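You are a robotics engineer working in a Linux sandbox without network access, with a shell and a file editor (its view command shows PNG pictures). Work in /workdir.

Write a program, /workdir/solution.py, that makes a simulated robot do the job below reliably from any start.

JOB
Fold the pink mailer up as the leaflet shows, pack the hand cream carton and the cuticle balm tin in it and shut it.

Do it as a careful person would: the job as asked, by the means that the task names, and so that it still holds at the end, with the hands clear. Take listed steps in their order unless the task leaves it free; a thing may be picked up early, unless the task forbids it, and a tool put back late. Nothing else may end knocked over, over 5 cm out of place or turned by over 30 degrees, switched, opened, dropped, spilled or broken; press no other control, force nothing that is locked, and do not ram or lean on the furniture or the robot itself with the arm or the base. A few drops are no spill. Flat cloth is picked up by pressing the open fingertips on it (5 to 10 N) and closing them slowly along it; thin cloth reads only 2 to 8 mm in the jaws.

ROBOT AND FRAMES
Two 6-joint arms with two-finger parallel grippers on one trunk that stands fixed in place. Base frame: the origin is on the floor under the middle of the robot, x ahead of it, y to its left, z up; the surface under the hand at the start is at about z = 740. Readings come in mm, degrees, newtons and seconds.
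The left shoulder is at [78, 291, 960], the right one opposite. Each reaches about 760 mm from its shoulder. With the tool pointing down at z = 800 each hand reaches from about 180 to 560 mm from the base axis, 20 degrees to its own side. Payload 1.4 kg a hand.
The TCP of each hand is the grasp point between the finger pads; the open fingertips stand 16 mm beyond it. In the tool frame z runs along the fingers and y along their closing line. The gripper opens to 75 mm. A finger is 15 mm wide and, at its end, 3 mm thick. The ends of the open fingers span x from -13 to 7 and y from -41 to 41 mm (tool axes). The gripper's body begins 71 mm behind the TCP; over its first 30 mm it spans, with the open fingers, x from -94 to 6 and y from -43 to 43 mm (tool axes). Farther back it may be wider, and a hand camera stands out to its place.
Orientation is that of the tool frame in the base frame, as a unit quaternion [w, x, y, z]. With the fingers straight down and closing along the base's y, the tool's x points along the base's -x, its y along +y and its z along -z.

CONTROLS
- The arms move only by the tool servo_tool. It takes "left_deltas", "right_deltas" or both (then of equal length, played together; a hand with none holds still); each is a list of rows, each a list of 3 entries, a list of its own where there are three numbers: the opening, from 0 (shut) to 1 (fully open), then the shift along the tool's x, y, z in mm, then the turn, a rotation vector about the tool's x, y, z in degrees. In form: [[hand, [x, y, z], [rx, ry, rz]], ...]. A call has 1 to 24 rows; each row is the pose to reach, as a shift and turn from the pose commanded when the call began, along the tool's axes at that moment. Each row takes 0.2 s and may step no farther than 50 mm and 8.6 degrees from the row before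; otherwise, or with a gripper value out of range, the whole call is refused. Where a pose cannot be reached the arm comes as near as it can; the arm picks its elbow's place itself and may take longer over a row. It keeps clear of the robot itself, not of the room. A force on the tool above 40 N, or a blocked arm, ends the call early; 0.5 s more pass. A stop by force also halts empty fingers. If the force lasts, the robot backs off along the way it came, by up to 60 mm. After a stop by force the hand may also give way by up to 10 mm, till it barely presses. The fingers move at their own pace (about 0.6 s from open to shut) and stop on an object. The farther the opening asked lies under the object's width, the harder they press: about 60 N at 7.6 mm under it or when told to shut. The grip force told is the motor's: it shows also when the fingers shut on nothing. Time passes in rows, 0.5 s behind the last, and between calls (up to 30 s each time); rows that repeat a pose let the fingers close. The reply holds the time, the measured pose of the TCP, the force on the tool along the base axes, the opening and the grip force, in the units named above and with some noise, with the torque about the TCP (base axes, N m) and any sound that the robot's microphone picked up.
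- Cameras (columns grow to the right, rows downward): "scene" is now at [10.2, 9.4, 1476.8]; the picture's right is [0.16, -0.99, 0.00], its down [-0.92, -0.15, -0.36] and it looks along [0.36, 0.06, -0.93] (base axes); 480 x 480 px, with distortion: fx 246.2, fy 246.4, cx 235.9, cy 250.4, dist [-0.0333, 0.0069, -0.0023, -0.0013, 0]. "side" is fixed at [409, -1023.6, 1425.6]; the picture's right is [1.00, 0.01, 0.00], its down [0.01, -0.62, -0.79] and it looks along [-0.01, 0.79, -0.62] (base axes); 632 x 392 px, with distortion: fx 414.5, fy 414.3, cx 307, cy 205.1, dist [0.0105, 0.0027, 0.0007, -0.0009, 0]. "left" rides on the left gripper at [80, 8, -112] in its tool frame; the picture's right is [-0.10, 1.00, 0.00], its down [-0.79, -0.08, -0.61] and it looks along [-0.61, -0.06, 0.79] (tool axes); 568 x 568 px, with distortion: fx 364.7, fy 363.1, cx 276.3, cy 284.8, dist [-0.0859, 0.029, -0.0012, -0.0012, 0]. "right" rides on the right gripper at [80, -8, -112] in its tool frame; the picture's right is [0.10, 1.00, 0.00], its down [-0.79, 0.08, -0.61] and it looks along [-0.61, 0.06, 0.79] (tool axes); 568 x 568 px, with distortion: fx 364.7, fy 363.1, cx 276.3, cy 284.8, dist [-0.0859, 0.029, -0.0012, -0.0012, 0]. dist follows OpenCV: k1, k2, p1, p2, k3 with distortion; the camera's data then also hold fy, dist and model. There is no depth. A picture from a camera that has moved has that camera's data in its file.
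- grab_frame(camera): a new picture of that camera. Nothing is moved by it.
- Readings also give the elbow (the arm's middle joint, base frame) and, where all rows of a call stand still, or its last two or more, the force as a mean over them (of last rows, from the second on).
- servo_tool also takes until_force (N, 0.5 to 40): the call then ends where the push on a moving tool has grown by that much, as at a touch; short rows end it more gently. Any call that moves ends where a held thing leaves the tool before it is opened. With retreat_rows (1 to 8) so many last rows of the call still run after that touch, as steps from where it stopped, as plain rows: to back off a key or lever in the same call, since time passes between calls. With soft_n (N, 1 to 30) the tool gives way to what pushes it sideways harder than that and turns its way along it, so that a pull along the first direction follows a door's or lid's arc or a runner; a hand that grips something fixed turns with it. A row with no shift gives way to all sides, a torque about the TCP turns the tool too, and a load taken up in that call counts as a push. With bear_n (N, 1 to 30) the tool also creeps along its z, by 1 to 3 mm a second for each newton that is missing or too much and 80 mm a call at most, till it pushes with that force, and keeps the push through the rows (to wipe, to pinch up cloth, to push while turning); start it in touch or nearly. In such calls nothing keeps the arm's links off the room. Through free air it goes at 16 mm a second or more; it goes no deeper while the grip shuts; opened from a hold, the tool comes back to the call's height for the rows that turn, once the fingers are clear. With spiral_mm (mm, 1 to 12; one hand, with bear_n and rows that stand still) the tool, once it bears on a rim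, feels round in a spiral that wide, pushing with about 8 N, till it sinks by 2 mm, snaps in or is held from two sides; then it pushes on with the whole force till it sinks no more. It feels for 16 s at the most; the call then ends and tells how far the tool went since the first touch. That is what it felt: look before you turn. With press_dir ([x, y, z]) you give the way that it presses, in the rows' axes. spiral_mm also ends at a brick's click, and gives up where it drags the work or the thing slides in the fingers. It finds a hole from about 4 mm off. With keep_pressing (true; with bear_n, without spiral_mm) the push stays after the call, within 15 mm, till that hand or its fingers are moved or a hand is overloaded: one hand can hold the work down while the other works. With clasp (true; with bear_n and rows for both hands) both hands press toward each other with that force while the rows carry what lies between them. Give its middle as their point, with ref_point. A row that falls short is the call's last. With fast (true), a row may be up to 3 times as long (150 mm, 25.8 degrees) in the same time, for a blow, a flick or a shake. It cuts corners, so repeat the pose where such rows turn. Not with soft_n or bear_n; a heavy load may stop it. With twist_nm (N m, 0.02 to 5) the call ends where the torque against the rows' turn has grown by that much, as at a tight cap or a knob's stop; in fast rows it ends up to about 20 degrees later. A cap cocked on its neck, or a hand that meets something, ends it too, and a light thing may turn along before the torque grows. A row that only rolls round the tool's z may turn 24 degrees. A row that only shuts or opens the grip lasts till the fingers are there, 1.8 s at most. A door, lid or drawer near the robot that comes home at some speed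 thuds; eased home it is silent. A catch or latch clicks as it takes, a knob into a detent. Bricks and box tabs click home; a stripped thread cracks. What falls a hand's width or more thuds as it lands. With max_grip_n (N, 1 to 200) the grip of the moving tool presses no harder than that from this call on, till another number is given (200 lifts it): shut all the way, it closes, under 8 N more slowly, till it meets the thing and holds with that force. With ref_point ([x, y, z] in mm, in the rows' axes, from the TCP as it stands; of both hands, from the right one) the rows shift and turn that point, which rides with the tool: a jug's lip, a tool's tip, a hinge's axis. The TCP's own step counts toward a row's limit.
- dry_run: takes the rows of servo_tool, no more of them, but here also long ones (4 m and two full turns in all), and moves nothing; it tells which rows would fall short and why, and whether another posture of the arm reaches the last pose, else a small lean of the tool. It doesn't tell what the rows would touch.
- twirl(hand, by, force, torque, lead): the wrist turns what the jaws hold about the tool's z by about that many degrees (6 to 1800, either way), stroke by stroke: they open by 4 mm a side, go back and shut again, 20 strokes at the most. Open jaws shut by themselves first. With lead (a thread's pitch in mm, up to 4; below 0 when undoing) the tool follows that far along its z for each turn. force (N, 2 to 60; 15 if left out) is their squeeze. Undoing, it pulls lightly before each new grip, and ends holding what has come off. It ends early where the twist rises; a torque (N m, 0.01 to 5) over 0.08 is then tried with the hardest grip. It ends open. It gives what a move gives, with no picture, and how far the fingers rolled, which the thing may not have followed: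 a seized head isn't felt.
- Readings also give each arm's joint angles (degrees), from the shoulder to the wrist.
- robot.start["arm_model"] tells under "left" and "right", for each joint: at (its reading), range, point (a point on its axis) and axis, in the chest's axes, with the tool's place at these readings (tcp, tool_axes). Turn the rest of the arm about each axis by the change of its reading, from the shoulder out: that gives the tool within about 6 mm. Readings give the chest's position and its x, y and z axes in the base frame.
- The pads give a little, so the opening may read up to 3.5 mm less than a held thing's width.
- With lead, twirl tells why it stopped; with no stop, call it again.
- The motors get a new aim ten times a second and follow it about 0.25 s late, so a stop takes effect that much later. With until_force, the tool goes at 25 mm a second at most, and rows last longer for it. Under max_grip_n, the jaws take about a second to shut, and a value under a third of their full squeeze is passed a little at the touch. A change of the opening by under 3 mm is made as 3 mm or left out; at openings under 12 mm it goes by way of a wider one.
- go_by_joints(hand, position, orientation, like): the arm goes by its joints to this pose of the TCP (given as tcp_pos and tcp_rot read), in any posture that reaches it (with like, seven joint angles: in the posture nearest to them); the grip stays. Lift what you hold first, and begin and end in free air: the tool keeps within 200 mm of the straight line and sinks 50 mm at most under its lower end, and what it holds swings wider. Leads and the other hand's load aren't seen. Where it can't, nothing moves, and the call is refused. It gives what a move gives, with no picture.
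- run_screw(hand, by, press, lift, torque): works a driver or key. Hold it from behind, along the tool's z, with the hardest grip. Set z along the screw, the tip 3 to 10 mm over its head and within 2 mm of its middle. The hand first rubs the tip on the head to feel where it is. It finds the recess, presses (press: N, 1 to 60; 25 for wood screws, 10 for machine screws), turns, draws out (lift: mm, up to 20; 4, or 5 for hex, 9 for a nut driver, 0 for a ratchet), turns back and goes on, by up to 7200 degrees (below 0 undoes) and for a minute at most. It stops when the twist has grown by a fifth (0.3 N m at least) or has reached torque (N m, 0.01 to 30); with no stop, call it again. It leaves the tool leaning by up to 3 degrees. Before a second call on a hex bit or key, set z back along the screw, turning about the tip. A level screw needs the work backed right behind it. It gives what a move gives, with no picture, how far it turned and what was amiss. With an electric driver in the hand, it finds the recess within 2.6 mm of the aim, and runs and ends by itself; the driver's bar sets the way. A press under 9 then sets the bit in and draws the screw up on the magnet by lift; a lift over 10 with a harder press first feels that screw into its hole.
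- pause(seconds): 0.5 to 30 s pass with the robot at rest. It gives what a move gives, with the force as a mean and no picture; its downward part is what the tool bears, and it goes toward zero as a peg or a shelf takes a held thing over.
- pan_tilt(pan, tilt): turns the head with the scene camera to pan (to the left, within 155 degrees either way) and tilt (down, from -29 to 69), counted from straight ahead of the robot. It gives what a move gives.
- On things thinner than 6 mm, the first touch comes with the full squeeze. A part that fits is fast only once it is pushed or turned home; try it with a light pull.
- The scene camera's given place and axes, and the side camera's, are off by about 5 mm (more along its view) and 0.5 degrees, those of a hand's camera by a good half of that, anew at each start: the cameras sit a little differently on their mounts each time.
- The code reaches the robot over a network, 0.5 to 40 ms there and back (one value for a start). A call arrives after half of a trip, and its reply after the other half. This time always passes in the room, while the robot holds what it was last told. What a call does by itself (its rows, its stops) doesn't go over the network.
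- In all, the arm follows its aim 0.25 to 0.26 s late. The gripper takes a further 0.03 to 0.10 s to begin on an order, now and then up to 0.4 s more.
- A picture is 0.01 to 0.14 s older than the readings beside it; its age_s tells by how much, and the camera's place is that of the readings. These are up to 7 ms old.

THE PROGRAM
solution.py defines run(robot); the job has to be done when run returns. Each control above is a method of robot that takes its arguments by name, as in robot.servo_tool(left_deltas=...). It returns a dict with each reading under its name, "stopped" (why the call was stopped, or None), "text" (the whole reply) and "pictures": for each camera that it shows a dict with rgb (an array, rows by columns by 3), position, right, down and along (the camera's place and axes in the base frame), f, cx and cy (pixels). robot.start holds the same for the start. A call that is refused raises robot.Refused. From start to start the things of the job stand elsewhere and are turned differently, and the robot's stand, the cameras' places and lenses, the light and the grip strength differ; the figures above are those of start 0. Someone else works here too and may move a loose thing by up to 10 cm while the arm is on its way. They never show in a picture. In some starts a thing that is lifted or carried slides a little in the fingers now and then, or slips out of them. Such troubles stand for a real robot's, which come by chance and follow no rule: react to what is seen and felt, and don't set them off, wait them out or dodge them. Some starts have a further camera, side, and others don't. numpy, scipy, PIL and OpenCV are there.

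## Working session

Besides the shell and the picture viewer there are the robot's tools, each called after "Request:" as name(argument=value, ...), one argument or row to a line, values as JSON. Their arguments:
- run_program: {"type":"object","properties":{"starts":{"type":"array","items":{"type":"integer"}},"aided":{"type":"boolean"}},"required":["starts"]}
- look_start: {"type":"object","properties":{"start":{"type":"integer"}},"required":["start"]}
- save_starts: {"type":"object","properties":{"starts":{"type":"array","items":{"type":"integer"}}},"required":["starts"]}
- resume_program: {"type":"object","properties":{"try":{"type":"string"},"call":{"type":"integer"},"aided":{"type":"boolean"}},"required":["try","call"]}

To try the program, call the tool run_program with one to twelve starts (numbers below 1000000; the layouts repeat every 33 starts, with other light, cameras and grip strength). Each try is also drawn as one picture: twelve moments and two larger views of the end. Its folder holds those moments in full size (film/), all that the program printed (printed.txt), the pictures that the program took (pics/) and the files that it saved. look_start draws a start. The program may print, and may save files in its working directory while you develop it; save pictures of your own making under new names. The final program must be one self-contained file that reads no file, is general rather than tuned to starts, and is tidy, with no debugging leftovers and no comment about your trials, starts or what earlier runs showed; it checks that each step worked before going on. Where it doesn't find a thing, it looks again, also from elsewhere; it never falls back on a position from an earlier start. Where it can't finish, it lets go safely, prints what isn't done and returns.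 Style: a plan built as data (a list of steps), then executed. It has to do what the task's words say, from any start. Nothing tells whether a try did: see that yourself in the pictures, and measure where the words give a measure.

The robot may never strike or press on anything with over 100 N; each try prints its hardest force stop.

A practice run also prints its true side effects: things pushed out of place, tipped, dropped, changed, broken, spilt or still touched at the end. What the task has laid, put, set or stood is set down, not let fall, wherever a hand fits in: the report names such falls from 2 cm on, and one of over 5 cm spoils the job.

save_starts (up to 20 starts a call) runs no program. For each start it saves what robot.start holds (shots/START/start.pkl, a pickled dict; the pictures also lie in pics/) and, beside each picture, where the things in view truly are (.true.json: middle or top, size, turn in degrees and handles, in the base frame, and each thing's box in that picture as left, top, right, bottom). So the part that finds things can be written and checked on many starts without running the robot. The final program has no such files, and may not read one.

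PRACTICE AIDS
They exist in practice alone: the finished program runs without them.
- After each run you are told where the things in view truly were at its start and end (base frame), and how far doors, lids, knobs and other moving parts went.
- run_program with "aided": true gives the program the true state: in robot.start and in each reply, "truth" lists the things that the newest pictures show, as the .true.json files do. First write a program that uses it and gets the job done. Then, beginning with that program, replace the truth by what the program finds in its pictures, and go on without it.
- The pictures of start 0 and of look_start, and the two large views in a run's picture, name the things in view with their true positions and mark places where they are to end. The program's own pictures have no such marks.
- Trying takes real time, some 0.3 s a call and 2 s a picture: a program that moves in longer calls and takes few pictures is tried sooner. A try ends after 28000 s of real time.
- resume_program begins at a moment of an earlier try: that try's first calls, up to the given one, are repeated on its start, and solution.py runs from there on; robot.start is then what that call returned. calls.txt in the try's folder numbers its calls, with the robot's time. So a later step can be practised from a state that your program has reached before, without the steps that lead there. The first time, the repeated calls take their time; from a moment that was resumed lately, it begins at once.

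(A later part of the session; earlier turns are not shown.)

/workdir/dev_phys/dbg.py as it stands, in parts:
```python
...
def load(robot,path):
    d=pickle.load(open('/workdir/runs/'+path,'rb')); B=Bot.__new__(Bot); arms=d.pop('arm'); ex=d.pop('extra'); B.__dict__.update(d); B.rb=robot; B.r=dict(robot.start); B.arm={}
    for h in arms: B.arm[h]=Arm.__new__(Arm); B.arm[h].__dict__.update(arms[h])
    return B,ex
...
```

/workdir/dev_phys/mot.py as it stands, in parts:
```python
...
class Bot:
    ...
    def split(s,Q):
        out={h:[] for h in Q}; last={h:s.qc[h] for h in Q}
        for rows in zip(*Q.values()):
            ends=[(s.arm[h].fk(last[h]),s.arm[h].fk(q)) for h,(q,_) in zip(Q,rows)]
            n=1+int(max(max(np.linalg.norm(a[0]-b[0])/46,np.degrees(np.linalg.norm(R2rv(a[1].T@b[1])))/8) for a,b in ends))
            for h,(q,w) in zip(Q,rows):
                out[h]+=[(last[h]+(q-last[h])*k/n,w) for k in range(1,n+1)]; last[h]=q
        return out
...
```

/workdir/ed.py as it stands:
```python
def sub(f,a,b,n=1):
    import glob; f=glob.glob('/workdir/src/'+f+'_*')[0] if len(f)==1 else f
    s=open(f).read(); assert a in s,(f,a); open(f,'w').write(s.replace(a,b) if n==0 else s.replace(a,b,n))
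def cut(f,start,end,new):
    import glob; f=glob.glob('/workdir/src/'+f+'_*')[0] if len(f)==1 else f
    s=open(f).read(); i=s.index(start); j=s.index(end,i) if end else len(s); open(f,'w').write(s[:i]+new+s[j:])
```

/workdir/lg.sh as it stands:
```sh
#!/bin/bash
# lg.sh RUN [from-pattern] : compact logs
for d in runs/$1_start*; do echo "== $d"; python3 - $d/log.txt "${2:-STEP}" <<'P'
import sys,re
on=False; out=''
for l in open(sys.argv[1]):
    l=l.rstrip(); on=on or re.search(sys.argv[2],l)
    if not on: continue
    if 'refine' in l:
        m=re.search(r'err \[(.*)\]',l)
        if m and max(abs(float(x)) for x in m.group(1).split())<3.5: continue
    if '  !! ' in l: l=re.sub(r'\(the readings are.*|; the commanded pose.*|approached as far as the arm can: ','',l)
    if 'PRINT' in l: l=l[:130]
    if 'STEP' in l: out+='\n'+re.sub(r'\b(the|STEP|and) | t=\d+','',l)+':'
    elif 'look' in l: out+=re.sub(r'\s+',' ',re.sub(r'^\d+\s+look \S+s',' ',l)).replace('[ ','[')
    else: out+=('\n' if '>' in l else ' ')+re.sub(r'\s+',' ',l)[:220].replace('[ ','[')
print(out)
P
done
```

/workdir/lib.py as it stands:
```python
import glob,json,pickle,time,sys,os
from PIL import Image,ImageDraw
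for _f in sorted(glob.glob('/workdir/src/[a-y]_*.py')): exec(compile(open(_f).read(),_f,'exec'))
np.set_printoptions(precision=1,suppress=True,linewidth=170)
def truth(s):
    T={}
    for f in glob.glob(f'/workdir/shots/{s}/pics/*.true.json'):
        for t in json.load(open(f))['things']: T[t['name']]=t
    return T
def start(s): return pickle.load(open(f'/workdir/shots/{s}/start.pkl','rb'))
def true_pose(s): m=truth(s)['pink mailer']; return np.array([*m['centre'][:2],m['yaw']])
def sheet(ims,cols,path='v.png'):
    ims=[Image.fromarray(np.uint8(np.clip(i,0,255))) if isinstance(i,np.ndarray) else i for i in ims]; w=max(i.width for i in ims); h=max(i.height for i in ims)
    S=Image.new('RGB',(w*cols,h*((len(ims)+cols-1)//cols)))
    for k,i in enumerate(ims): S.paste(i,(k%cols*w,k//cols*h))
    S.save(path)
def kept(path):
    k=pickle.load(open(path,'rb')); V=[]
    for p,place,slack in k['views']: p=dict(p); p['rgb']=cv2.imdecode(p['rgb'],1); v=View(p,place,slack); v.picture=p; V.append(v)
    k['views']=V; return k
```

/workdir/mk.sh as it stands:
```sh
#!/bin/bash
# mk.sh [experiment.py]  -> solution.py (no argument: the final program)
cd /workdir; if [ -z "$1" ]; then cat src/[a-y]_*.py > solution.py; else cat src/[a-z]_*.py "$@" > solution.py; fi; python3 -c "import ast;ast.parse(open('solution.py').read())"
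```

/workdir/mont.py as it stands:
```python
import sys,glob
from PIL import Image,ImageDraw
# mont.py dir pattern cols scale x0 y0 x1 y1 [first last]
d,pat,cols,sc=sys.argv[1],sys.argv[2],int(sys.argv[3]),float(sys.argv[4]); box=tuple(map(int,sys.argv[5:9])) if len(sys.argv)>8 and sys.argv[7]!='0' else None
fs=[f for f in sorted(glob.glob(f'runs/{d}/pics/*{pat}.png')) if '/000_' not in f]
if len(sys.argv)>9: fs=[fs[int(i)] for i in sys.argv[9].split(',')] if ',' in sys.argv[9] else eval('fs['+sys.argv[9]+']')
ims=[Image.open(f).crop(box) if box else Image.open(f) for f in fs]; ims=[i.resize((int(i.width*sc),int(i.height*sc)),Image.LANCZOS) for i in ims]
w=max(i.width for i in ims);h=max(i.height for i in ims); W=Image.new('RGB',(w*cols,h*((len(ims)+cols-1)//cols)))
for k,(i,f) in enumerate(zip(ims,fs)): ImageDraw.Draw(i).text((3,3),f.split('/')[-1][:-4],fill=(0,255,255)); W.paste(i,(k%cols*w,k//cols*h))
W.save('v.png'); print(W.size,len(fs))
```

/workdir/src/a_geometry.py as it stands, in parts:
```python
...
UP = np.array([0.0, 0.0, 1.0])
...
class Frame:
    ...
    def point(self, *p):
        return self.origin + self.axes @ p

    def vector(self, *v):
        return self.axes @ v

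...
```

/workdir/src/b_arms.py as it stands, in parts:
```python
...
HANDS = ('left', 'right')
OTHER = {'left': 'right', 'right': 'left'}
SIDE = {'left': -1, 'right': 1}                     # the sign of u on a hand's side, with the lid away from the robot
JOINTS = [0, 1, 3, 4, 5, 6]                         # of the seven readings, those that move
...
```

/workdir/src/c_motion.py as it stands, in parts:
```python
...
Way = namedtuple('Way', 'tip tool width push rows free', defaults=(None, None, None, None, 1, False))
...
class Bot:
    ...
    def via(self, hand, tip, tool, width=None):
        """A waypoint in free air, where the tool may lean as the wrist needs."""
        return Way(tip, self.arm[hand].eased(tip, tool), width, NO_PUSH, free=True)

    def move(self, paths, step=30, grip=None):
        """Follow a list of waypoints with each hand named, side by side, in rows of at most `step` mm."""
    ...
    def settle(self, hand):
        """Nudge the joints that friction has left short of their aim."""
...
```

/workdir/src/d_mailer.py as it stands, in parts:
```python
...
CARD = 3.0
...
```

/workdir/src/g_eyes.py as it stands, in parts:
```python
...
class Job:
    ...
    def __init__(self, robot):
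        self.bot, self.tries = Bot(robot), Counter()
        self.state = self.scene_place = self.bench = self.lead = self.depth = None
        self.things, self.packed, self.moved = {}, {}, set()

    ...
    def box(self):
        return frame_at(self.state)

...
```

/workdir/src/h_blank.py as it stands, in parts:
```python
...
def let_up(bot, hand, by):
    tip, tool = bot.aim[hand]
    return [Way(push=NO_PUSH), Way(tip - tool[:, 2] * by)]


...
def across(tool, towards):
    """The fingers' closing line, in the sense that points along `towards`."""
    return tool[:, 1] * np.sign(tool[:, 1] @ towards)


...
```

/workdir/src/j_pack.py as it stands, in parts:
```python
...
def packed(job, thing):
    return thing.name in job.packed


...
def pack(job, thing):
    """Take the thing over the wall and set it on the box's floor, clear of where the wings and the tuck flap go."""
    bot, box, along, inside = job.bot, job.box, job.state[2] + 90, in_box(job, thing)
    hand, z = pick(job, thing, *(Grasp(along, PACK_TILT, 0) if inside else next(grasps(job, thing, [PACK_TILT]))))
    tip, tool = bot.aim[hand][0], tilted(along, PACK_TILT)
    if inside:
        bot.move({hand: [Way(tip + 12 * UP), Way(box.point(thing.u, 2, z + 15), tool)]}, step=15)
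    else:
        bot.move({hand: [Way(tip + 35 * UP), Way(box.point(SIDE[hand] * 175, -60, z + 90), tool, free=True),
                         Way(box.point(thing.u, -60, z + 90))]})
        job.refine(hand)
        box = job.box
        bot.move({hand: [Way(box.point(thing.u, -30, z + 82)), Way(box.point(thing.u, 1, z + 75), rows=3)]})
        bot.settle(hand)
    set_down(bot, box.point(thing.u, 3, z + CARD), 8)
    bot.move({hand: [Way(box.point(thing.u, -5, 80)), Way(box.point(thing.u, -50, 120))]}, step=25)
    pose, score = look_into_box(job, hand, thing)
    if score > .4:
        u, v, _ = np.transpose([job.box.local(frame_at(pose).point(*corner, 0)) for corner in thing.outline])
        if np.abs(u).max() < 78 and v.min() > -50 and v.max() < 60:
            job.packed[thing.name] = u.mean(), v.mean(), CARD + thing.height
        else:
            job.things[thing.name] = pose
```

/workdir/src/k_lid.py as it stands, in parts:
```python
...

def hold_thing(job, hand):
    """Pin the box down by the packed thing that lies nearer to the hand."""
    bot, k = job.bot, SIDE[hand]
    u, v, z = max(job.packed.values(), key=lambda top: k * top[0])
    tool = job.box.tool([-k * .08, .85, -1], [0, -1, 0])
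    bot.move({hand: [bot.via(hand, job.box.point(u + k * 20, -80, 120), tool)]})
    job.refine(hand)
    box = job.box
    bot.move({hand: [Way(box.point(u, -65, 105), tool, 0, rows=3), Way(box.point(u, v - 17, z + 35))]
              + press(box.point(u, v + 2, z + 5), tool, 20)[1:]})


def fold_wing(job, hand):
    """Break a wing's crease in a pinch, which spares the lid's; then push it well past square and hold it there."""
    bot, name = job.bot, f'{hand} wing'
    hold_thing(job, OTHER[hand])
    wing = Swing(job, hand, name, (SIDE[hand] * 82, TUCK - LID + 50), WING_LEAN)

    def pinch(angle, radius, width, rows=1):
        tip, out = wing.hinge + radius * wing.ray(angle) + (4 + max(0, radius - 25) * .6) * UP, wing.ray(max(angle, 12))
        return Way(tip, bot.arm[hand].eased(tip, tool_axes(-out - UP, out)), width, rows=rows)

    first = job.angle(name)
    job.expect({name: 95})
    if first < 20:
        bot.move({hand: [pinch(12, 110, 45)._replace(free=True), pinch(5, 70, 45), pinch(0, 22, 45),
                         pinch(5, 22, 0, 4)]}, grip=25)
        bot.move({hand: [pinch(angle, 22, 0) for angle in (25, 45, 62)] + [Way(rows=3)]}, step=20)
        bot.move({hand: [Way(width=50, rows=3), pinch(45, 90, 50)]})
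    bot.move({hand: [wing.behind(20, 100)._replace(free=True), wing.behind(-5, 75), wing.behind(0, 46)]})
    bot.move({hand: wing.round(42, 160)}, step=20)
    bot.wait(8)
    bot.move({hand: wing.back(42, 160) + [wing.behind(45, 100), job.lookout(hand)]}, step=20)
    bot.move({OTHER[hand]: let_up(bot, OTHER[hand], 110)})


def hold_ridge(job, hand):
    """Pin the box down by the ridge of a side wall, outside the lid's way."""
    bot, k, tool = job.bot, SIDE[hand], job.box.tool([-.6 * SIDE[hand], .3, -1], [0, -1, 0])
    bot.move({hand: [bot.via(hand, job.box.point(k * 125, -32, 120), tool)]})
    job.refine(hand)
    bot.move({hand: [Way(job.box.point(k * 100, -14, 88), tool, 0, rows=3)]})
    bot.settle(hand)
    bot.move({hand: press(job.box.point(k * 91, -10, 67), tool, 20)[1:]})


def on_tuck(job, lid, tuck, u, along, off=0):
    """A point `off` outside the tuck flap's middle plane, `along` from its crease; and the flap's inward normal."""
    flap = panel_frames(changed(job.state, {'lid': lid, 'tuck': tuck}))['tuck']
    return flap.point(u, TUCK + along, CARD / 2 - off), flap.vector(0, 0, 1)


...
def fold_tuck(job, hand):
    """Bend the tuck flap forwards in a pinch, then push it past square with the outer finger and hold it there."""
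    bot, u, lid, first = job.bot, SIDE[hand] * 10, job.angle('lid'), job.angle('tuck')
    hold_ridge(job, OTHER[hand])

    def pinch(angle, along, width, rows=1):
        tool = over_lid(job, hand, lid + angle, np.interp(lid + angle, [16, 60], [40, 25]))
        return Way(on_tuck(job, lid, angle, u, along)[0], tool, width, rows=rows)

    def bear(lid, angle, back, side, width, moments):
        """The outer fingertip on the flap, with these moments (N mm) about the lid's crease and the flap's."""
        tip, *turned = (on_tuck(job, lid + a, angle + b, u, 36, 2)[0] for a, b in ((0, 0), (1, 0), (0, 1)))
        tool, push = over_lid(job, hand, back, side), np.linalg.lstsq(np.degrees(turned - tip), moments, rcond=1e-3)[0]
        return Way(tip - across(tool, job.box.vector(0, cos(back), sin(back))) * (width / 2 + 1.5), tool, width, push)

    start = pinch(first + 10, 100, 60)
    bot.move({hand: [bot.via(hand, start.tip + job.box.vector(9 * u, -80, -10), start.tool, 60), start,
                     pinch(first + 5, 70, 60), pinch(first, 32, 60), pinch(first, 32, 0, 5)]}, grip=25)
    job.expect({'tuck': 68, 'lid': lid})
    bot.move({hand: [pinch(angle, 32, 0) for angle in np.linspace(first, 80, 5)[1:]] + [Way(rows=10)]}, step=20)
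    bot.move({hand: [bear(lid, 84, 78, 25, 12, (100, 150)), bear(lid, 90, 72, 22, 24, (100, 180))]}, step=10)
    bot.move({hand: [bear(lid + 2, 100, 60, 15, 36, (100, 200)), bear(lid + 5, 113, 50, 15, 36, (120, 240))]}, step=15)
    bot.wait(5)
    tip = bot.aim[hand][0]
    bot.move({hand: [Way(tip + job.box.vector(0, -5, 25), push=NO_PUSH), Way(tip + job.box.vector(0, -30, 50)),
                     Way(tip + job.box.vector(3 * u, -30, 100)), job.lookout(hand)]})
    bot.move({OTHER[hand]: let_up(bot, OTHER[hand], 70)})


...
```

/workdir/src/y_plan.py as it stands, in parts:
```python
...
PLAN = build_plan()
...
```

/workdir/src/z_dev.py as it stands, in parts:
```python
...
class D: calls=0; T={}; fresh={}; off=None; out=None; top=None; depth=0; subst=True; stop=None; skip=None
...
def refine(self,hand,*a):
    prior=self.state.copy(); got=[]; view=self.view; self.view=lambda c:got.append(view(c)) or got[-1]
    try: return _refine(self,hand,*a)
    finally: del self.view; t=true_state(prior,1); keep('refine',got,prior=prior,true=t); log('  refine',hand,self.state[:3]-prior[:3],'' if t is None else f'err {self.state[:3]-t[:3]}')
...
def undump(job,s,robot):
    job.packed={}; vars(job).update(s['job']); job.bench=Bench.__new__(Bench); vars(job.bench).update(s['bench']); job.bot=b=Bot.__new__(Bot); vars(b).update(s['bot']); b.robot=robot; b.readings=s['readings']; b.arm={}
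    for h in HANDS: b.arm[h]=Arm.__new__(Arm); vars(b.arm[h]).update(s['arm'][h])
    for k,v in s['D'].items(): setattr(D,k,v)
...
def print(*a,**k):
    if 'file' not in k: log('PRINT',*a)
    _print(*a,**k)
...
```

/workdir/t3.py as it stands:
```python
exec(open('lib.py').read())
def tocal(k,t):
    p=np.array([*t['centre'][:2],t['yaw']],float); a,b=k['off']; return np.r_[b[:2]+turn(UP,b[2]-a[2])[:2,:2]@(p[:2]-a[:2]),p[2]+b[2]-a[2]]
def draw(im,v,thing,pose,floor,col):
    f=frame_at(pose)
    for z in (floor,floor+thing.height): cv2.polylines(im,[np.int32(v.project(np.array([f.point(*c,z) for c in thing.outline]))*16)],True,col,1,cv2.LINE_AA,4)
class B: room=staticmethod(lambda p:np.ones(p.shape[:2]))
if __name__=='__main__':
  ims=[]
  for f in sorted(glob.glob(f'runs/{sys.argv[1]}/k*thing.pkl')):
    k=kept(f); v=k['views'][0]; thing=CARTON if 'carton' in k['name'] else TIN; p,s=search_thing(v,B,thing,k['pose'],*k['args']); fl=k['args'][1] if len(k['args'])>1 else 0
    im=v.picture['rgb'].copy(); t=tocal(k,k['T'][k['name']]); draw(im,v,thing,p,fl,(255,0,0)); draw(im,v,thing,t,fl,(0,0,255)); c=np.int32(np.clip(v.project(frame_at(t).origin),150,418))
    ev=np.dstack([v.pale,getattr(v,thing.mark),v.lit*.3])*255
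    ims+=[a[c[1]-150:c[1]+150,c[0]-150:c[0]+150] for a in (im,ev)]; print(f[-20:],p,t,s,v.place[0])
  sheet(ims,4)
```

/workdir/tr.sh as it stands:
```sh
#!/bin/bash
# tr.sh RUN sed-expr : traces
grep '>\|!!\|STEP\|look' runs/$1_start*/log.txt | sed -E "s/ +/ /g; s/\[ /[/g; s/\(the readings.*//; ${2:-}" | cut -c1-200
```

View /workdir/v.png

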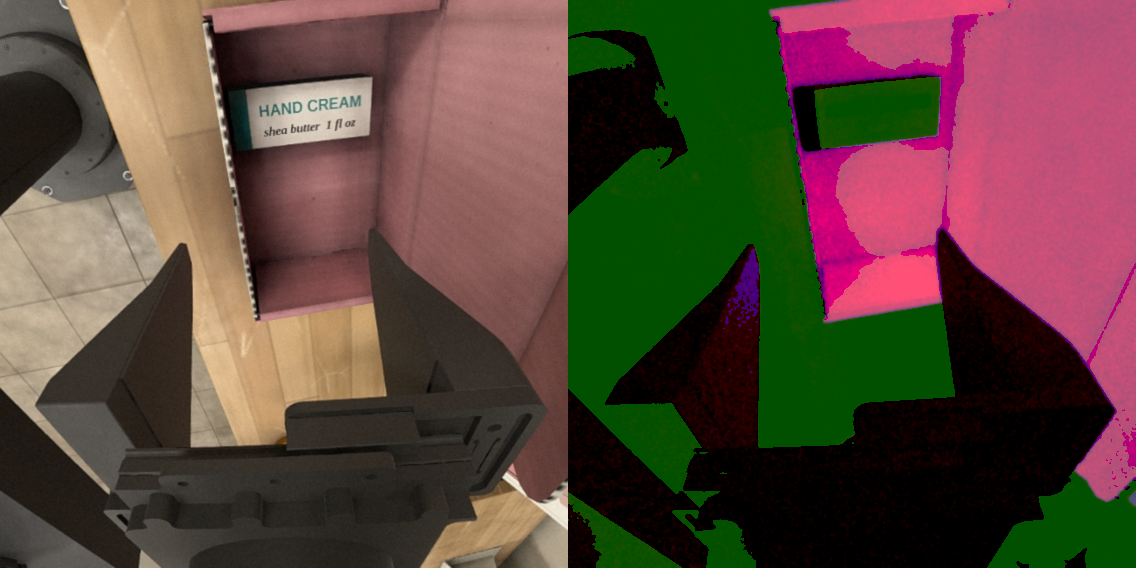

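```bash
cd /workdir; cat > e1.py <<'E'
PLAN[:]=[s._replace(tries=3 if s.name.startswith('pack') else 1) if s.name.startswith(('pack','fold the left wing','fold the right wing','fold the tuck','shut')) else s for s in PLAN]
E
./mk.sh e1.py
```

```text
(no output)
```

Request:
resume_program(
  try="runs/072_start28",
  call=435,
  aided=true,
)

```text
start 28: the program ran to its end; ended at 1001 s after 86 calls; force stops 1, the hardest at 40 N; side effects: none; picture: runs/075_start28/film.png
truly, at the start (base frame, mm): pink mailer middle [454.0, 17.0, 741.0], turned -60.0 degrees; hand cream carton middle [680.0, 358.0, 750.0], turned -60.0 degrees; pink mailer inside top [458.0, 19.0, 743.0], turned -60.0 degrees; cuticle balm tin middle [566.0, -309.0, 749.0], turned -163.0 degrees; pink mailer front wall middle [378.0, -27.0, 741.0], turned to 0.0 degrees (shut 90.0, open 0.0); pink mailer right front ear middle [437.0, -126.0, 741.0], turned to -0.0 degrees (shut 90.0, open 0.0); pink mailer left front ear middle [322.0, 73.0, 741.0], turned to -0.0 degrees (shut 90.0, open 0.0); pink mailer right outer wall middle [517.0, -91.0, 741.0], turned to -0.0 degrees (shut 90.0, open 0.0); pink mailer right wall top middle [534.0, -121.0, 741.0], turned to 0.0 degrees (shut 90.0, open 0.0); pink mailer left outer wall middle [392.0, 125.0, 741.0], turned to -0.0 degrees (shut 90.0, open 0.0); pink mailer left inner wall middle [357.0, 185.0, 741.0], turned to 0.0 degrees (shut 90.0, open 0.0); pink mailer right inner wall middle [551.0, -151.0, 741.0], turned to 0.0 degrees (shut 90.0, open 0.0); pink mailer left wall top middle [374.0, 156.0, 741.0], turned to 0.0 degrees (shut 90.0, open 0.0); pink mailer back wall middle [530.0, 61.0, 741.0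], turned to -0.0 degrees (shut 90.0, open 0.0); pink mailer right back ear middle [587.0, -39.0, 741.0], turned to 0.0 degrees (shut 90.0, open 0.0); pink mailer left back ear middle [472.0, 160.0, 741.0], turned to 0.0 degrees (shut 90.0, open 0.0)
truly, at the end (base frame, mm): pink mailer middle [427.0, 5.0, 741.0], turned -94.0 degrees; hand cream carton middle [428.0, 41.0, 753.0], turned -5.0 degrees; pink mailer inside top [431.0, 5.0, 743.0], turned -94.0 degrees; cuticle balm tin middle [446.0, -41.0, 768.0], turned 102.0 degrees
truly, parts that move: pink mailer front wall turns from 90 (shut) to 0 (open) degrees: 0 at the start, 0 to 89.2 on the way, 89.1 at the end; pink mailer right front ear turns from 90 (shut) to 0 (open) degrees: -0 at the start, -0 to 89.5 on the way, 89.5 at the end; pink mailer left front ear turns from 90 (shut) to 0 (open) degrees: -0 at the start, -0 to 89.5 on the way, 89.5 at the end; pink mailer right outer wall turns from 90 (shut) to 0 (open) degrees: -0 at the start, -0 to 89.6 on the way, 89.6 at the end; pink mailer right wall top turns from 90 (shut) to 0 (open) degrees: 0 at the start, 0 to 80 on the way, 79.4 at the end; pink mailer left outer wall turns from 90 (shut) to 0 (open) degrees: -0 at the start, -0 to 89.6 on the way, 89.6 at the end; pink mailer left inner wall turns from 90 (shut) to 0 (open) degrees: 0 at the start, 0 to 89.5 on the way, 89.5 at the end; pink mailer right inner wall turns from 90 (shut) to 0 (open) degrees: 0 at the start, 0 to 99.8 on the way, 99.8 at the end
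pack the hand cream carton: the hand cream carton lies elsewhere than it was seen
fold the left wing: stopped in row 15 (right hand): the force on the tool passed its limit at 40 N (the readings are from after the stop); the commanded pose is now the measured one
Stopped: could not fold the left wing. Not done: fold the left wing; fold the right wing; fold the tuck flap; shut the lid.
```

```bash
cd /workdir && ./lg.sh 075 | sed -E 's/(LFE|LBE|LO|LT|LI|RFE|RBE|RO|RT|RI)[=~][0-9]+ ?//g'
```

```text
== runs/075_start28

435 pack hand cream carton: 437 thing carton [355. 393. 18.4] 0.89 err [0.4 0.6 0.1] 437 PRINT pack the hand cream carton: the hand cream carton lies elsewhere than it was seen [429.5 2.4 266.3] err[-1.2 -0.7 0.3] front~89 back~89 tuck=24 
444 pack hand cream carton: 446 thing carton [355. 393. 18.4] 0.92 err [0.4 0.6 0.1] 470 thing carton [429.6 34.7 355.7] 0.90 err [-2.3 -2.7 359.4] [429.5 2.4 266.3] err[-1.3 -0.8 0.3] front=89 back=89 tuck=24 (-3) 
474 pack cuticle balm tin: 476 thing lm tin [363. -394. -17.3] 0.89 err [-3.4 -4.2 163.4] 506 thing lm tin [432.3 -22. 266.5] 0.75 err [-2.8 1.7 430.3] [429.5 2.4 266.3] err[-1. -0.3 0.3] front=89 back=89 tuck=23 (-4) 
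510 fold left wing: 513 !! ['stopped in row 15 (right hand): the force on the tool passed its limit at 40 N  513 PRINT fold the left wing: stopped in row 15 (right hand): the force on the tool passed its limit at 40 N (the readings are fro [412.5 -0.4 265.3] err[-1.1 0.3 -0.6] front=89 back~90 tuck=23 (-5) 520 PRINT Stopped: could not fold the left wing. Not done: fold the left wing; fold the right wing; fold the tuck flap; shut the l 521 END
```

```bash
cd /workdir && ls runs/075_start28/ runs/075_start28/pics | tr '\n' ' '; python3 mont.py 075_start28 "t" 3 0.7 0 0 0 0 "[-5:]" 2>/dev/null || python3 mont.py 075_start28 "t" 3 0.7 0 0 0 0 "-5:"; grep -n "def hold\|def wing\|hold" dev/act.py | head -20
```

```text
runs/075_start28/: calls.txt film film.png k0437_thing.pkl k0444_look.pkl k0446_thing.pkl k0457_refine.pkl k0470_refine.pkl k0470_thing.pkl k0474_look.pkl k0476_thing.pkl k0491_refine.pkl k0506_refine.pkl k0506_thing.pkl k0510_look.pkl k0512_refine.pkl k0520_look.pkl log.txt pics printed.txt s0435_886.4_367.7_-215.5.gz s0444_897.8_368.8_-223.1.gz s0474_936.8_368.0_-223.7.gz s0510_980.4_367.7_-226.8.gz solution.py  runs/075_start28/pics: 491_scene.json 491_scene.png 493_left.json 493_left.png 498_left.json 498_left.png 499_right.json 499_right.png 500_scene.json 500_scene.png 502_left.json 502_left.png 513_left.json 513_left.png 526_left.json 526_left.png 528_left.json 528_left.png 529_right.json 529_right.png 530_scene.json 530_scene.png 532_right.json 532_right.png 547_right.json 547_right.png 562_right.json 562_right.png 564_left.json 564_left.png 565_right.json 565_right.png 566_scene.json 566_scene.png 568_right.json 568_right.png 574_left.json 574_left.png 575_right.json 575_right.png 576_scene.json 576_scene.png (1191, 794) 5
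54:def hold(f,u,v,R,force=12): return [W(f.P(u,v,30),R,0),W(f.P(u,v,9),n=2),W(f.P(u,v,3),n=2),W(f=[0,0,-force])]
55:def unhold(B,h,up=60):
67:    B.move(left=[W(C.P(0,95,50),C.R(50,5),0),W(C.P(0,75,5))],right=hold(f,-5,32,C.R(-30,12)),kw=dict(max_grip_n=200))
115:def hold_floor(B,h,f,force=12,u=5):
116:    k=UK[h]; R=f.R([-k*.24,.3,-1],[0,-1,0]); return [via(B,h,f.P(k*(u+25),-55,110),R,0),W(f.P(k*(u+10),-36,60),R)]+hold(f,k*u,-22,R,force)
167:def hold_item(B,h,f,u,z,force=20):
189:def hold_ridge(B,h,f,force=20):
```

View /workdir/v.png

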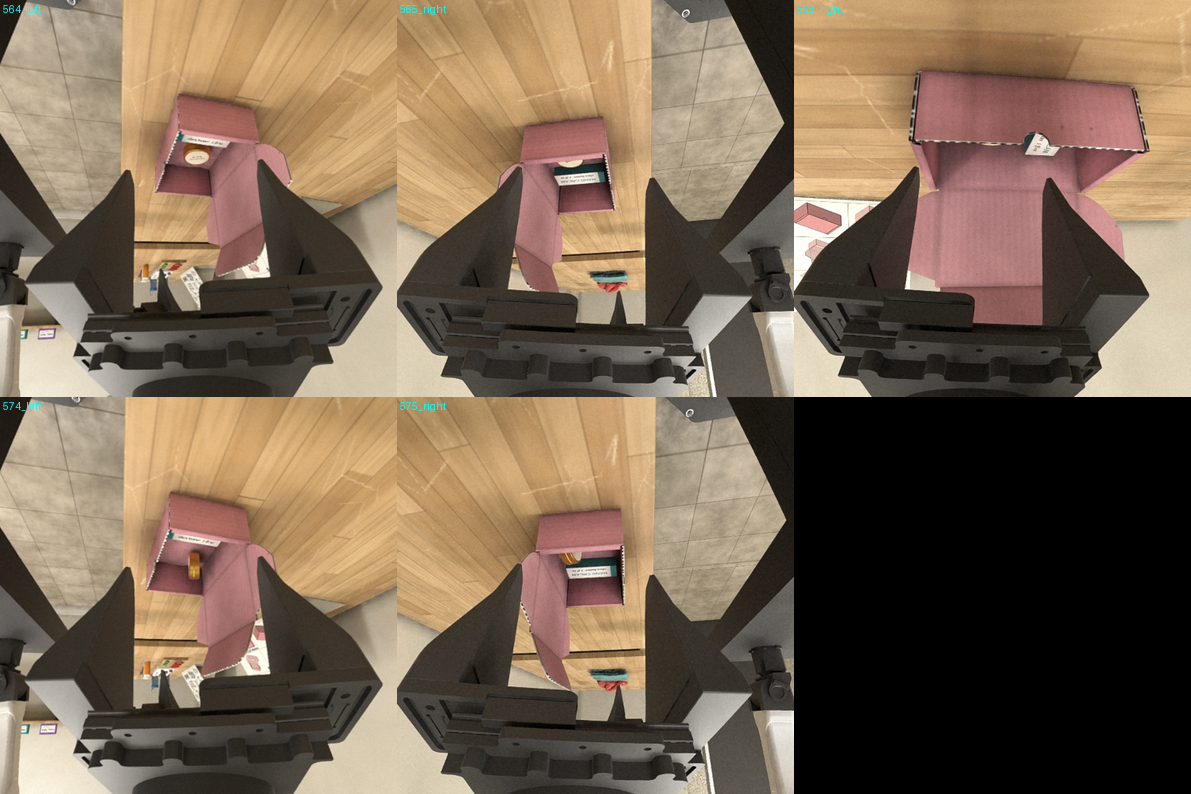

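```bash
cd /workdir && sed -n 165,215p dev/act.py | cut -c1-260; grep -n "def parts" -A16 fk.py | cut -c1-240
```

```text
    B.move(**{h:[W(f.P(u,1,z+3),f=[0,0,-2],n=3),W(n=1)]}); show(B,f,hands=[h])
    B.move(**{h:[W(w=width+8,f=[0,0,0],n=3),W(f.P(u,0,z+35)),W(f.P(u,-50,120)),W(f.P(k*150,-90,130))]},step=25)
def hold_item(B,h,f,u,z,force=20):
    k=UK[h]; R=f.R([-k*.08,.85,-1],[0,-1,0])
    return [via(B,h,f.P(u+k*60,-100,130),R,0),W(f.P(u,-70,110),R),W(f.P(u,-15,z+35)),W(f.P(u,3,z+12),n=2),W(f.P(u,3,z+5),n=2),W(f=[0,0,-force])]
WING_LEAN=[(0,50,14),(50,50,18),(100,48,32),(160,46,48)]
def fold_wing(B,h,end=160):
    f=F(B.x); k=UK[h]; Q,t=panel_frames(B.x)['lid']; a=Q[:,0]*k; n=Q[:,2]; o=t+Q@[k*82,119.7+50,1.5]; tab=np.array(WING_LEAN).T
    def grip(phi,r,w,az=None,n_=1):
        az=phi if az is None else az; d=a*cd(az)+n*sd(az); p=o+r*(a*cd(phi)+n*sd(phi))+[0,0,4+max(0,r-25)*.6]
        return W(p,easy(B,h,p,frame(-d*sd(45)-[0,0,cd(45)],d)),w,None,n_)
    B.move(**{h:[grip(12,110,45),grip(5,70,45,12),grip(0,22,45,12),grip(5,22,0,12,4)]},kw=dict(max_grip_n=25))
    B.move(**{h:[grip(p,22,0) for p in (25,45,62)]+[W(n=3)]},step=20); put(B.x,**{f'{h}_wing':55}); tell(B,B.x); show(B,f,hands=[h])
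    B.move(**{h:[W(w=50,n=3),grip(45,90,50)]}); put(B.x,**{f'{h}_wing':30}); tell(B,B.x)
    def way(phi,r=42,push=0,up=0):
        m=a*sd(phi)-n*cd(phi); p=o+r*(a*cd(phi)+n*sd(phi))+5*m+[0,0,up]; R=slant(f,k,np.interp(phi,tab[0],tab[1]),np.interp(phi,tab[0],tab[2]))
        return W(p,easy(B,h,p,R),0,-push*m)
    B.move(**{h:[way(20,100),way(-5,75),way(0,46)]})
    for phis in ((25,50),(75,100),(120,140,end)):
        B.move(**{h:[way(p,push=1.5+p/90) for p in phis]},step=20); put(B.x,**{f'{h}_wing':phis[-1]}); tell(B,B.x); show(B,f,hands=[h])
    B.call('pause',seconds=8); put(B.x,**{f'{h}_wing':90})
    B.move(**{h:[way(p) for p in (135,110,85)]+[way(55,55),way(45,100)]},step=20); B.x=tell(B,B.x)
def on_tuck(x,lid,tuck,u,r,off=0):
    y=x.copy(); put(y,lid=lid,tuck=tuck); Q,t=panel_frames(y)['tuck']; return t+Q@[u,229.2+r,1.5-off],Q
def hold_ridge(B,h,f,force=20):
    k=UK[h]; R=f.R([-k*.6,.3,-1],[0,-1,0])
    return [via(B,h,f.P(k*140,-40,120),R,0),W(f.P(k*100,-14,85),R),W(f.P(k*92,-10,73),n=2),W(f.P(k*92,-10,67),n=2),W(f=[0,0,-force])]
def shut_lid(B,h):
    k=UK[h]; x=B.x.copy(); f=F(x); t0=ang(x,'tuck'); l0=ang(x,'lid'); r=36
    def tool(b,s): return f.R([-k*sd(s),cd(s)*sd(b),-cd(s)*cd(b)],[k,0,0])
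    def grip(t,r,w,n=1,l=l0): return W(on_tuck(x,l,t,k*10,r)[0],tool(l+t,np.interp(l+t,[16,60],[40,25])),w,None,n)
    a=grip(t0+10,100,60)
    B.move(**{h:[via(B,h,a['p']+f.Q@[k*90,-80,-10],a['R'],60),a,grip(t0+5,70,60),grip(t0,r-4,60),grip(t0,r-4,0,5)]},kw=dict(max_grip_n=25)); show(B,F(x),hands=[h])
    B.move(**{h:[grip(t0+(20-t0)*l/55,r-4,0,l=l) for l in (15,30,45,55)]+[W(n=4)]},step=20); put(B.x,lid=55); tell(B,B.x); show(B,F(x),hands=[h])
    l0=8; B.move(**{h:[grip(80-l,r-4,0,l=l) for l in (45,30,18,l0)]+[W(n=4)]},step=20); put(B.x,lid=8); put(B.x,tuck=80); tell(B,B.x); show(B,F(x),hands=[h])
    def way(l,t,b,ml=0,mt=0,off=2,w=36,s=15):
        P=lambda a,b:on_tuck(x,a,b,k*10,r,off)[0]; p=P(l,t); J=np.array([P(l+1,t)-p,P(l,t+1)-p])*180/np.pi
        R=tool(b,s); y=R[:,1]*np.sign(R[:,1]@f.Q@[0,cd(b),sd(b)])
        return W(p-y*(w/2+1.5),R,w,np.linalg.lstsq(J,[ml,mt],rcond=1e-3)[0])
    B.move(**{h:[way(l0,78,78,50,150,w=12,s=25),way(l0,88,72,50,180,w=24,s=22)]},step=10); tell(B,B.x); show(B,f,hands=[h])
    for l,t,b,ml,mt in ((10,100,60,50,200),(13,113,50,50,240),(30,115,45,100,240),(45,115,40,150,240),(58,115,38,150,240),(70,113,38,150,240)):
        B.move(**{h:[way(l,t,b,ml,mt)]},step=15); put(B.x,lid=l,tuck=t); tell(B,B.x); show(B,f,hands=[h])
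        if l==13: save(B,'a',x=B.x)
    save(B,'b',x=B.x)
    B.move(**{h:[way(72,104,38,100,100),way(70,98,38,off=6),W(f.P(k*10,-100,100))]},step=15); B.x=tell(B,B.x)
def vee(B,h,x,l,t,a,r,ml=0,mt=0,off=2,up=0,s=15):
    k=UK[h]; f=F(x); A,QA=on_tuck(x,l,0,-k*20,-a,off); C,QC=on_tuck(x,l,t,-k*20,r,off); y=unit(A-C); u=f.Q[:,0]
    d=np.cross(y,u); R=frame(d*cd(s)-k*u*sd(s),k*u); fc=mt/r; fa=max(0,ml-fc*(r+109.5*cd(t)))/(109.5-a)
    return W((A+C)/2-d*up,R,np.linalg.norm(A-C),fa*QA[:,2]+fc*QC[:,2])
def insert(B,h,part=0):
    x=B.x.copy(); f=F(x); l0,t0=ang(x,'lid'),ang(x,'tuck'); k=UK[h]; way=lambda *a,**kw:vee(B,h,x,*a,**kw)
2:def parts(A,q,w):
3-    p,Q,P,X=A.true_chain(q)[:4]; t=p+Q@[0,0,16]; L={}; fin=[];bar=[]; line=np.linspace
4-    for s in (1,-1):
5-        for z in (25,35,45,55,62): fin+=list(line([6,s*(w/2+3+.36*z),-z],[-10-.73*z,s*(w/2+3+.25*z),-z],9))
6-        bar+=list(line([6,s*(w/2+25),-67],[-94,s*(w/2+25),-67],10))+list(line([-94,s*(w/2+25),-67],[-94,s*w/2,-67],3))
7-    rail=[v for z in (-87,-105) for y in (-43,43) for v in line([6,y,z],[-94,y,z],10)]+[v for z in (-87,-105) for x in (6,-94) for v in line([x,-43,z],[x,43,z],9)]
8-    for n,pts,r in (('finger',fin,0),('bar',bar,2),('rail',rail,0),('cyl',[[-44,0,-z] for z in (130,160,190)],32),('cam',[[80,0,-128]],20),('stalk',line([0,0,-128],[60,0,-128],5),6)): L[n]=(t+np.array(pts,float)@Q.T,r)
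9-    L['housing']=(P[4]-np.outer([10,35],X[4]),32); L['forearm']=(line(P[3],P[2],8),38); return L
10-class Fake:
11-    class Refused(Exception): pass
12-    def __init__(s,k):
13-        s.start=st=start(k); s.K={h:Arm(st,h) for h in HANDS}; s.r=dict(st); s.r.update(text='t:',stopped=None); s.t=0; s.n=0; s.found={}; s.state=lambda:None; s.tag=''; s.moving=lambda:()
14-        s.q={h:np.array(st[h+'_joint angles'])[JOINTS] for h in HANDS}; s.c={h:read_pose(st,h) for h in HANDS}; s.w={h:75 for h in HANDS}; s.low=999
15-    def out(s):
16-        s.n+=1
17-        for h in HANDS:
18-            p,Q=s.c[h]; j=np.zeros(7); j[JOINTS]=s.q[h]; s.r.update({h+'_tcp_pos':list(p),h+'_tcp_rot':list(np.roll(Rotation.from_matrix(Q).as_quat(),1)),h+'_joint angles':list(j),h+'_gripper_width':s.w[h],'t':s.t})
```

```bash
cd /workdir && python3 - <<'E'
exec(open('ed.py').read())
cut('k','def hold_thing(','def fold_wing(','''def hold_ridge(job, hand, back):
    """Pin the box down by a side wall, outside the lid's way: one fingertip on its ridge and the other beside it."""
    bot, k, tool = job.bot, SIDE[hand], job.box.tool([-.6 * SIDE[hand], back, -1], [0, -1, 0])
    bot.move({hand: [bot.via(hand, job.box.point(k * 125, -40, 120), tool)]})
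    job.refine(hand)
    out = job.box.vector(k, 0, 0)
    tip = job.box.point(k * 91, -14, 68) - 6 * tool[:, 0] + 4 * across(tool, out)
    bot.move({hand: [Way(tip + 18 * UP, tool, 8, rows=5)]})
    bot.settle(hand)
    bot.move({hand: [Way(tip, rows=3), Way(push=-18 * UP - 1.5 * out)]})


''')
cut('k','def hold_ridge(job, hand):','def on_tuck(','')
sub('k',"    hold_thing(job, OTHER[hand])","    hold_ridge(job, OTHER[hand], .65)")
sub('k',"    hold_ridge(job, OTHER[hand])\n","    hold_ridge(job, OTHER[hand], .3)\n",0)
sub('k',"let_up(bot, OTHER[hand], 110)","let_up(bot, OTHER[hand], 70)")
sub('j',"job.packed[thing.name] = u.mean(), v.mean(), CARD + thing.height","job.packed.add(thing.name)")
sub('g',"self.things, self.packed, self.moved = {}, {}, set()","self.things, self.packed, self.moved = {}, set(), set()")
sub('src/z_dev.py',"job.packed={}; vars(job).update(s['job']);","vars(job).update(s['job']); job.packed=set(getattr(job,'packed',()));")
E
python3 fake.py 3 2>&1 | tail -9 | cut -c1-200; cat > e1.py <<'E'
PLAN[:]=[s._replace(tries=1) if s.name.startswith(('fold the left wing','fold the right wing','fold the tuck','shut')) else s for s in PLAN]
D.traced={'fold the left wing':8}; D.cams=('scene',); D.stop='fold the tuck'
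E
./mk.sh e1.py; grep -n "" runs/075_start28/calls.txt | sed -n '508,512p'
```

```text
  ~~ pack the hand cream carton l bar/LFE 4[-33,4,0] bar/LT 1[-33,4,0] bar/LI -1[-33,4,0]
pack the cuticle balm tin 38s [420.   0. -90.]
  ~~ pack the cuticle balm tin r bar/RT 2[25,4,0] bar/RI 1[25,4,0]
fold the left wing 43s [420.   0. -90.]
fold the right wing 43s [420.   0. -90.]
fold the tuck flap 36s [420.   0. -90.]
shut the lid 45s [420.   0. -90.]
  ~~ shut the lid l rail/tuck 3[21,63,137]
3 puth putc layb liftf liftf liftt liftt raiseb foldf turnb turnb liftl liftl liftr liftr foldl foldr setw raisel raiser rolll rollr packh packc foldl foldr foldt shutl 950 454
508:508 980.4 s grab_frame
509:509 980.5 s grab_frame
510:510 980.5 s grab_frame
511:511 984.6 s servo_tool
512:512 984.6 s grab_frame
```

Request:
resume_program(
  try="runs/075_start28",
  call=510,
  aided=true,
)

```text
start 28: the program ran to its end; ended at 1090 s after 77 calls; force stops 0; side effects: none; picture: runs/076_start28/film.png
truly, at the start (base frame, mm): pink mailer middle [454.0, 17.0, 741.0], turned -60.0 degrees; hand cream carton middle [680.0, 358.0, 750.0], turned -60.0 degrees; pink mailer inside top [458.0, 19.0, 743.0], turned -60.0 degrees; cuticle balm tin middle [566.0, -309.0, 749.0], turned -163.0 degrees; pink mailer front wall middle [378.0, -27.0, 741.0], turned to 0.0 degrees (shut 90.0, open 0.0); pink mailer right front ear middle [437.0, -126.0, 741.0], turned to -0.0 degrees (shut 90.0, open 0.0); pink mailer left front ear middle [322.0, 73.0, 741.0], turned to -0.0 degrees (shut 90.0, open 0.0); pink mailer right outer wall middle [517.0, -91.0, 741.0], turned to -0.0 degrees (shut 90.0, open 0.0); pink mailer right wall top middle [534.0, -121.0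, 741.0], turned to 0.0 degrees (shut 90.0, open 0.0); pink mailer left outer wall middle [392.0, 125.0, 741.0], turned to -0.0 degrees (shut 90.0, open 0.0); pink mailer left inner wall middle [357.0, 185.0, 741.0], turned to 0.0 degrees (shut 90.0, open 0.0); pink mailer right inner wall middle [551.0, -151.0, 741.0], turned to 0.0 degrees (shut 90.0, open 0.0); pink mailer left wall top middle [374.0, 156.0, 741.0], turned to 0.0 degrees (shut 90.0, open 0.0); pink mailer back wall middle [530.0, 61.0, 741.0], turned to -0.0 degrees (shut 90.0, open 0.0); pink mailer right back ear middle [587.0, -39.0, 741.0], turned to 0.0 degrees (shut 90.0, open 0.0); pink mailer left back ear middle [472.0, 160.0, 741.0], turned to 0.0 degrees (shut 90.0, open 0.0)
truly, at the end (base frame, mm): pink mailer middle [466.0, 19.0, 741.0], turned -81.0 degrees; hand cream carton middle [461.0, 53.0, 753.0], turned 9.0 degrees; pink mailer inside top [470.0, 19.0, 743.0], turned -81.0 degrees; cuticle balm tin middle [478.0, -7.0, 752.0], turned -152.0 degrees
truly, parts that move: pink mailer front wall turns from 90 (shut) to 0 (open) degrees: 0 at the start, 0 to 89.6 on the way, 89.6 at the end; pink mailer right front ear turns from 90 (shut) to 0 (open) degrees: -0 at the start, -0 to 89.9 on the way, 89.5 at the end; pink mailer left front ear turns from 90 (shut) to 0 (open) degrees: -0 at the start, -0 to 90 on the way, 89.5 at the end; pink mailer right outer wall turns from 90 (shut) to 0 (open) degrees: -0 at the start, -0 to 90.4 on the way, 89.7 at the end; pink mailer right wall top turns from 90 (shut) to 0 (open) degrees: 0 at the start, 0 to 80 on the way, 78.7 at the end; pink mailer left outer wall turns from 90 (shut) to 0 (open) degrees: -0 at the start, -0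 to 90.4 on the way, 89.6 at the end; pink mailer left inner wall turns from 90 (shut) to 0 (open) degrees: 0 at the start, 0 to 89.4 on the way, 89.4 at the end; pink mailer right inner wall turns from 90 (shut) to 0 (open) degrees: 0 at the start, 0 to 100.5 on the way, 100.5 at the end
Stopped: could not fold the right wing. Not done: fold the right wing; fold the tuck flap; shut the lid.
```

```bash
cd /workdir && ./tr.sh 076 's/(LFE|LBE|LO|LT|LI|RFE|RBE|RO|RT|RI|front|back)[=~][0-9]+(\([-+0-9]+\))? ?//g'
```

```text
510 STEP fold the left wing t=980
512 > [429.5 2.4 266.3] tuck=23 | r[179 -48 142] d[-0 0.2 -7.8] w75
514 > [429.5 2.4 266.3] tuck=23 | r[127 -45 105] d[0.9 -1.1 -10.3] w75
517 > [430.5 3.4 266.3] tuck=23 | r[98 -17 72] d[3 -10.7 -14.1] w8
519 > [430.5 3.4 266.3] tuck=23 | r[96 -8 77] d[0.6 -10 -24.2] w8
521 > [430.5 3.4 266.3] tuck=23 | r[95 -4 90] d[-1.5 -4.4 -19.9] w8
523 > [430.5 3.4 266.3] tuck=23 | r[97 -10 86] d[0.2 -4 -20.3] w8
525 > [430.5 3.4 266.3] tuck=23 | r[91 2 96] d[1.2 -6.4 -23.8] w8
526 !! ['stopped in row 8 (right hand): the arm was blocked (hand on something outside); the commanded pose is now the measured one']
527 !! ['stopped in row 6 (right hand): the arm was blocked (hand on something outside); the commanded pose is now the measured one']
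528 !! ['stopped in row 6 (right hand): the arm was blocked (hand on something outside); the commanded pose is now the measured one']
530 > [435.6 12.3 268.3] tuck=23 | r[102 -14 66] d[-34.9 54.6 57.9] w8
531 > [435.6 12.3 268.3] tuck=23 | r[102 -14 66] d[-34.9 54.6 57.9] w8
532 > [435.6 12.3 268.3] tuck=23 | r[102 -14 66] d[-34.9 54.6 57.9] w8
533 > [435.6 12.3 268.3] tuck=23 | r[102 -14 66] d[-34.9 54.6 57.9] w8
535 > [435.6 12.3 268.3] | l[-117 51 131] d[-0.8 0 7.7] w44 r[101 -14 66] d[-35 54.5 57.9] w8
537 > [435.6 12.3 268.3] | l[-92 53 115] d[-0.7 -0.6 -5 ] w16 r[101 -14 66] d[-34.9 54.4 57.9] w8
539 > [433.6 12.4 269.3] LW=46 | l[-82 47 125] d[0.3 4.6 2.1] w2 r[103 -15 65] d[-33.4 53.8 57.5] w8
541 > [432.6 12.4 269.3] LW=58 | l[-81 47 126] d[-1.5 5.8 2.6] w2 r[103 -14 65] d[-33.3 53.6 57.4] w8
543 > [432.6 12.4 269.3] LW=27 | l[-134 -2 163] d[2.4 1.8 1.8] w50 r[103 -14 65] d[-33.2 53.3 57.4] w8
545 > [431.6 12.4 269.3] LW=27 | l[-149 19 130] d[0.2 -0.8 0.2] w19 r[103 -14 65] d[-33.4 53 57.5] w8
547 > [431.6 11.4 269.3] LW=27 | l[-115 64 110] d[-0.3 -3.9 -8.3] w0 r[102 -14 66] d[-33.6 52.7 57.6] w8
549 > [431.6 11.4 270.3] LW=112 | l[-65 24 119] d[-7.3 3.7 -6.1] w0 r[103 -16 65] d[-31.4 52.6 56.9] w8
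551 > [432.6 10.4 269.3] lid=-4 tuck=22 LW=168 | l[-32 45 122] d[-1.2 -12.2 -5 ] w0 r[103 -15 65] d[-31.4 52.6 57 ] w8
554 > [434.6 8.3 267.3] LW=99 | l[-112 14 115] d[-0.1 -0.8 1.9] w0 r[100 -14 65] d[-32.6 52 57.4] w8
556 > [434.6 8.3 267.3] LW=99 | l[-157 -39 144] d[0.8 1.6 -2.2] w25 r[100 -14 65] d[-32.7 52 57.4] w8
558 > [434.6 8.3 267.3] tuck=22 LW=99 | r[100 -15 65] d[-32.6 51.6 57.4] w8
560 > [434.6 8.3 267.3] tuck=22 LW=99 | r[100 -15 65] d[-32.6 51.6 57.4] w8
562 > [434.6 8.3 267.3] tuck=22 LW=99 | r[140 -59 111] d[4.6 -7.1 -13.2] w8
564 > [434.6 8.3 267.3] tuck=22 LW=99 | r[216 -63 161] d[4 -9.4 -14.7] w47
566 > [434.6 8.3 267.3] tuck=22 LW=99 |
569 look 1.1s [434.6 8.3 267.3] err[-1. -1. -0.2] tuck=22 LW=99 
569 STEP fold the right wing t=1040
586 look 1.1s [451.6 13.1 278.3] err[-1.1 0.3 0. ] tuck=22 LW=99 RW=43 
```

```bash
cd /workdir && cat > t4.py <<'E'
exec(open('lib.py').read()); import gzip
np.set_printoptions(precision=2)
for d in sys.argv[1:]:
  for f in sorted(glob.glob(f'runs/{d}/s0*.gz')):
    s=pickle.load(gzip.open(f)); b=s['bot']; r=s['readings']
    print(f.split('/')[-1][:12],*[f"{h[0]} {b['sent_q'][h]-np.array(r[h+'_joint angles'])[JOINTS]} {b['sent'][h][0]-r[h+'_tcp_pos']}" for h in HANDS])
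E
python3 t4.py 072_start28 075_start28 076_start28; python3 t4.py 063_start28 | tail -5
```

```text
s0379_781.0_ l [-0.22 -0.28 -0.89  0.64 -0.6  -0.34] [ 2.03 -0.89  6.29] r [-0.15 -0.75 -0.37  0.16 -0.87 -0.46] [0.92 1.36 6.6 ]
s0410_838.5_ l [-0.32 -4.06  1.88 -1.89 -0.94  0.04] [-0.57 -0.57 13.92] r [-0.31 -0.46 -0.23 -0.13 -0.59 -0.31] [2.05 0.42 4.83]
s0435_886.3_ l [-0.46 -0.33 -0.52  0.1  -0.71 -0.64] [3.08 0.36 5.  ] r [-0.38 -4.79  1.57 -1.47 -0.84  0.49] [-1.    0.34 19.49]
s0435_886.4_ l [-0.46 -0.33 -0.52  0.1  -0.81 -0.64] [3.18 0.16 5.3 ] r [-0.38 -4.79  1.57 -1.47 -0.84  0.49] [-1.2   0.14 19.39]
s0444_897.8_ l [ 0.22 -0.89  0.69 -0.37 -0.61 -0.65] [-1.43 -2.85  2.02] r [-0.5  -4.52  2.25 -1.32 -0.97  0.54] [-5.11 -0.83 14.01]
s0474_936.8_ l [-0.55 -0.21  0.81 -0.69 -1.   -1.  ] [ 0.13  0.86 -1.88] r [-0.45 -4.44  2.3  -1.4  -0.88  0.69] [-4.94 -0.51 13.11]
s0510_980.4_ l [-0.14 -0.16  0.25 -0.17 -0.8  -0.3 ] [-0.24 -1.54  0.39] r [-0.21 -4.28  2.81 -3.11 -1.01  0.81] [-0.52  1.71 11.67]
s0510_980.5_ l [-0.14 -0.16  0.25 -0.17 -0.8  -0.3 ] [-0.14 -1.64  0.29] r [-0.21 -4.28  2.71 -3.11 -1.01  0.81] [-0.02  1.81 12.07]
s0569_1040.5 l [ 0.02 -0.52  0.51  0.33  0.29 -0.78] [-3.06  1.59 -0.44] r [-0.88 -2.08  0.54 -1.61 -2.36 -1.07] [ 5.46  2.06 11.45]
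s0336_671.3_ l [-0.18  0.5  -0.93  0.49 -0.34 -0.48] [ 2.75 -0.32  2.01] r [-0.01 -0.76  0.2   0.55  0.43 -0.56] [-2.61 -1.83  2.22]
s0348_704.6_ l [ 0.23 -0.75  0.63 -0.4   0.44 -0.58] [-0.78  0.07  0.69] r [-0.13 -0.99 -0.16  0.04 -0.41 -0.37] [0.79 0.58 6.54]
s0373_747.6_ l [-0.38 -3.11  1.28 -2.11 -1.09 -0.17] [ 2.47 -1.38 12.37] r [-1.3  -2.09  1.48 -1.84 -2.75 -0.66] [1.8  0.45 7.14]
s0398_788.5_ l [-0.43 -3.61  1.81 -2.32 -0.43  0.16] [ 1.6   1.19 12.55] r [-1.63 -1.59  1.05 -1.21 -3.   -1.45] [ 1.9  -1.62  5.99]
s0424_831.3_ l [-0.29 -3.65  1.84 -2.53 -0.59  0.53] [ 1.47 -0.21 12.44] r [-1.68 -1.87  1.76 -2.01 -3.12 -1.19] [ 1.54 -0.74  5.09]
```

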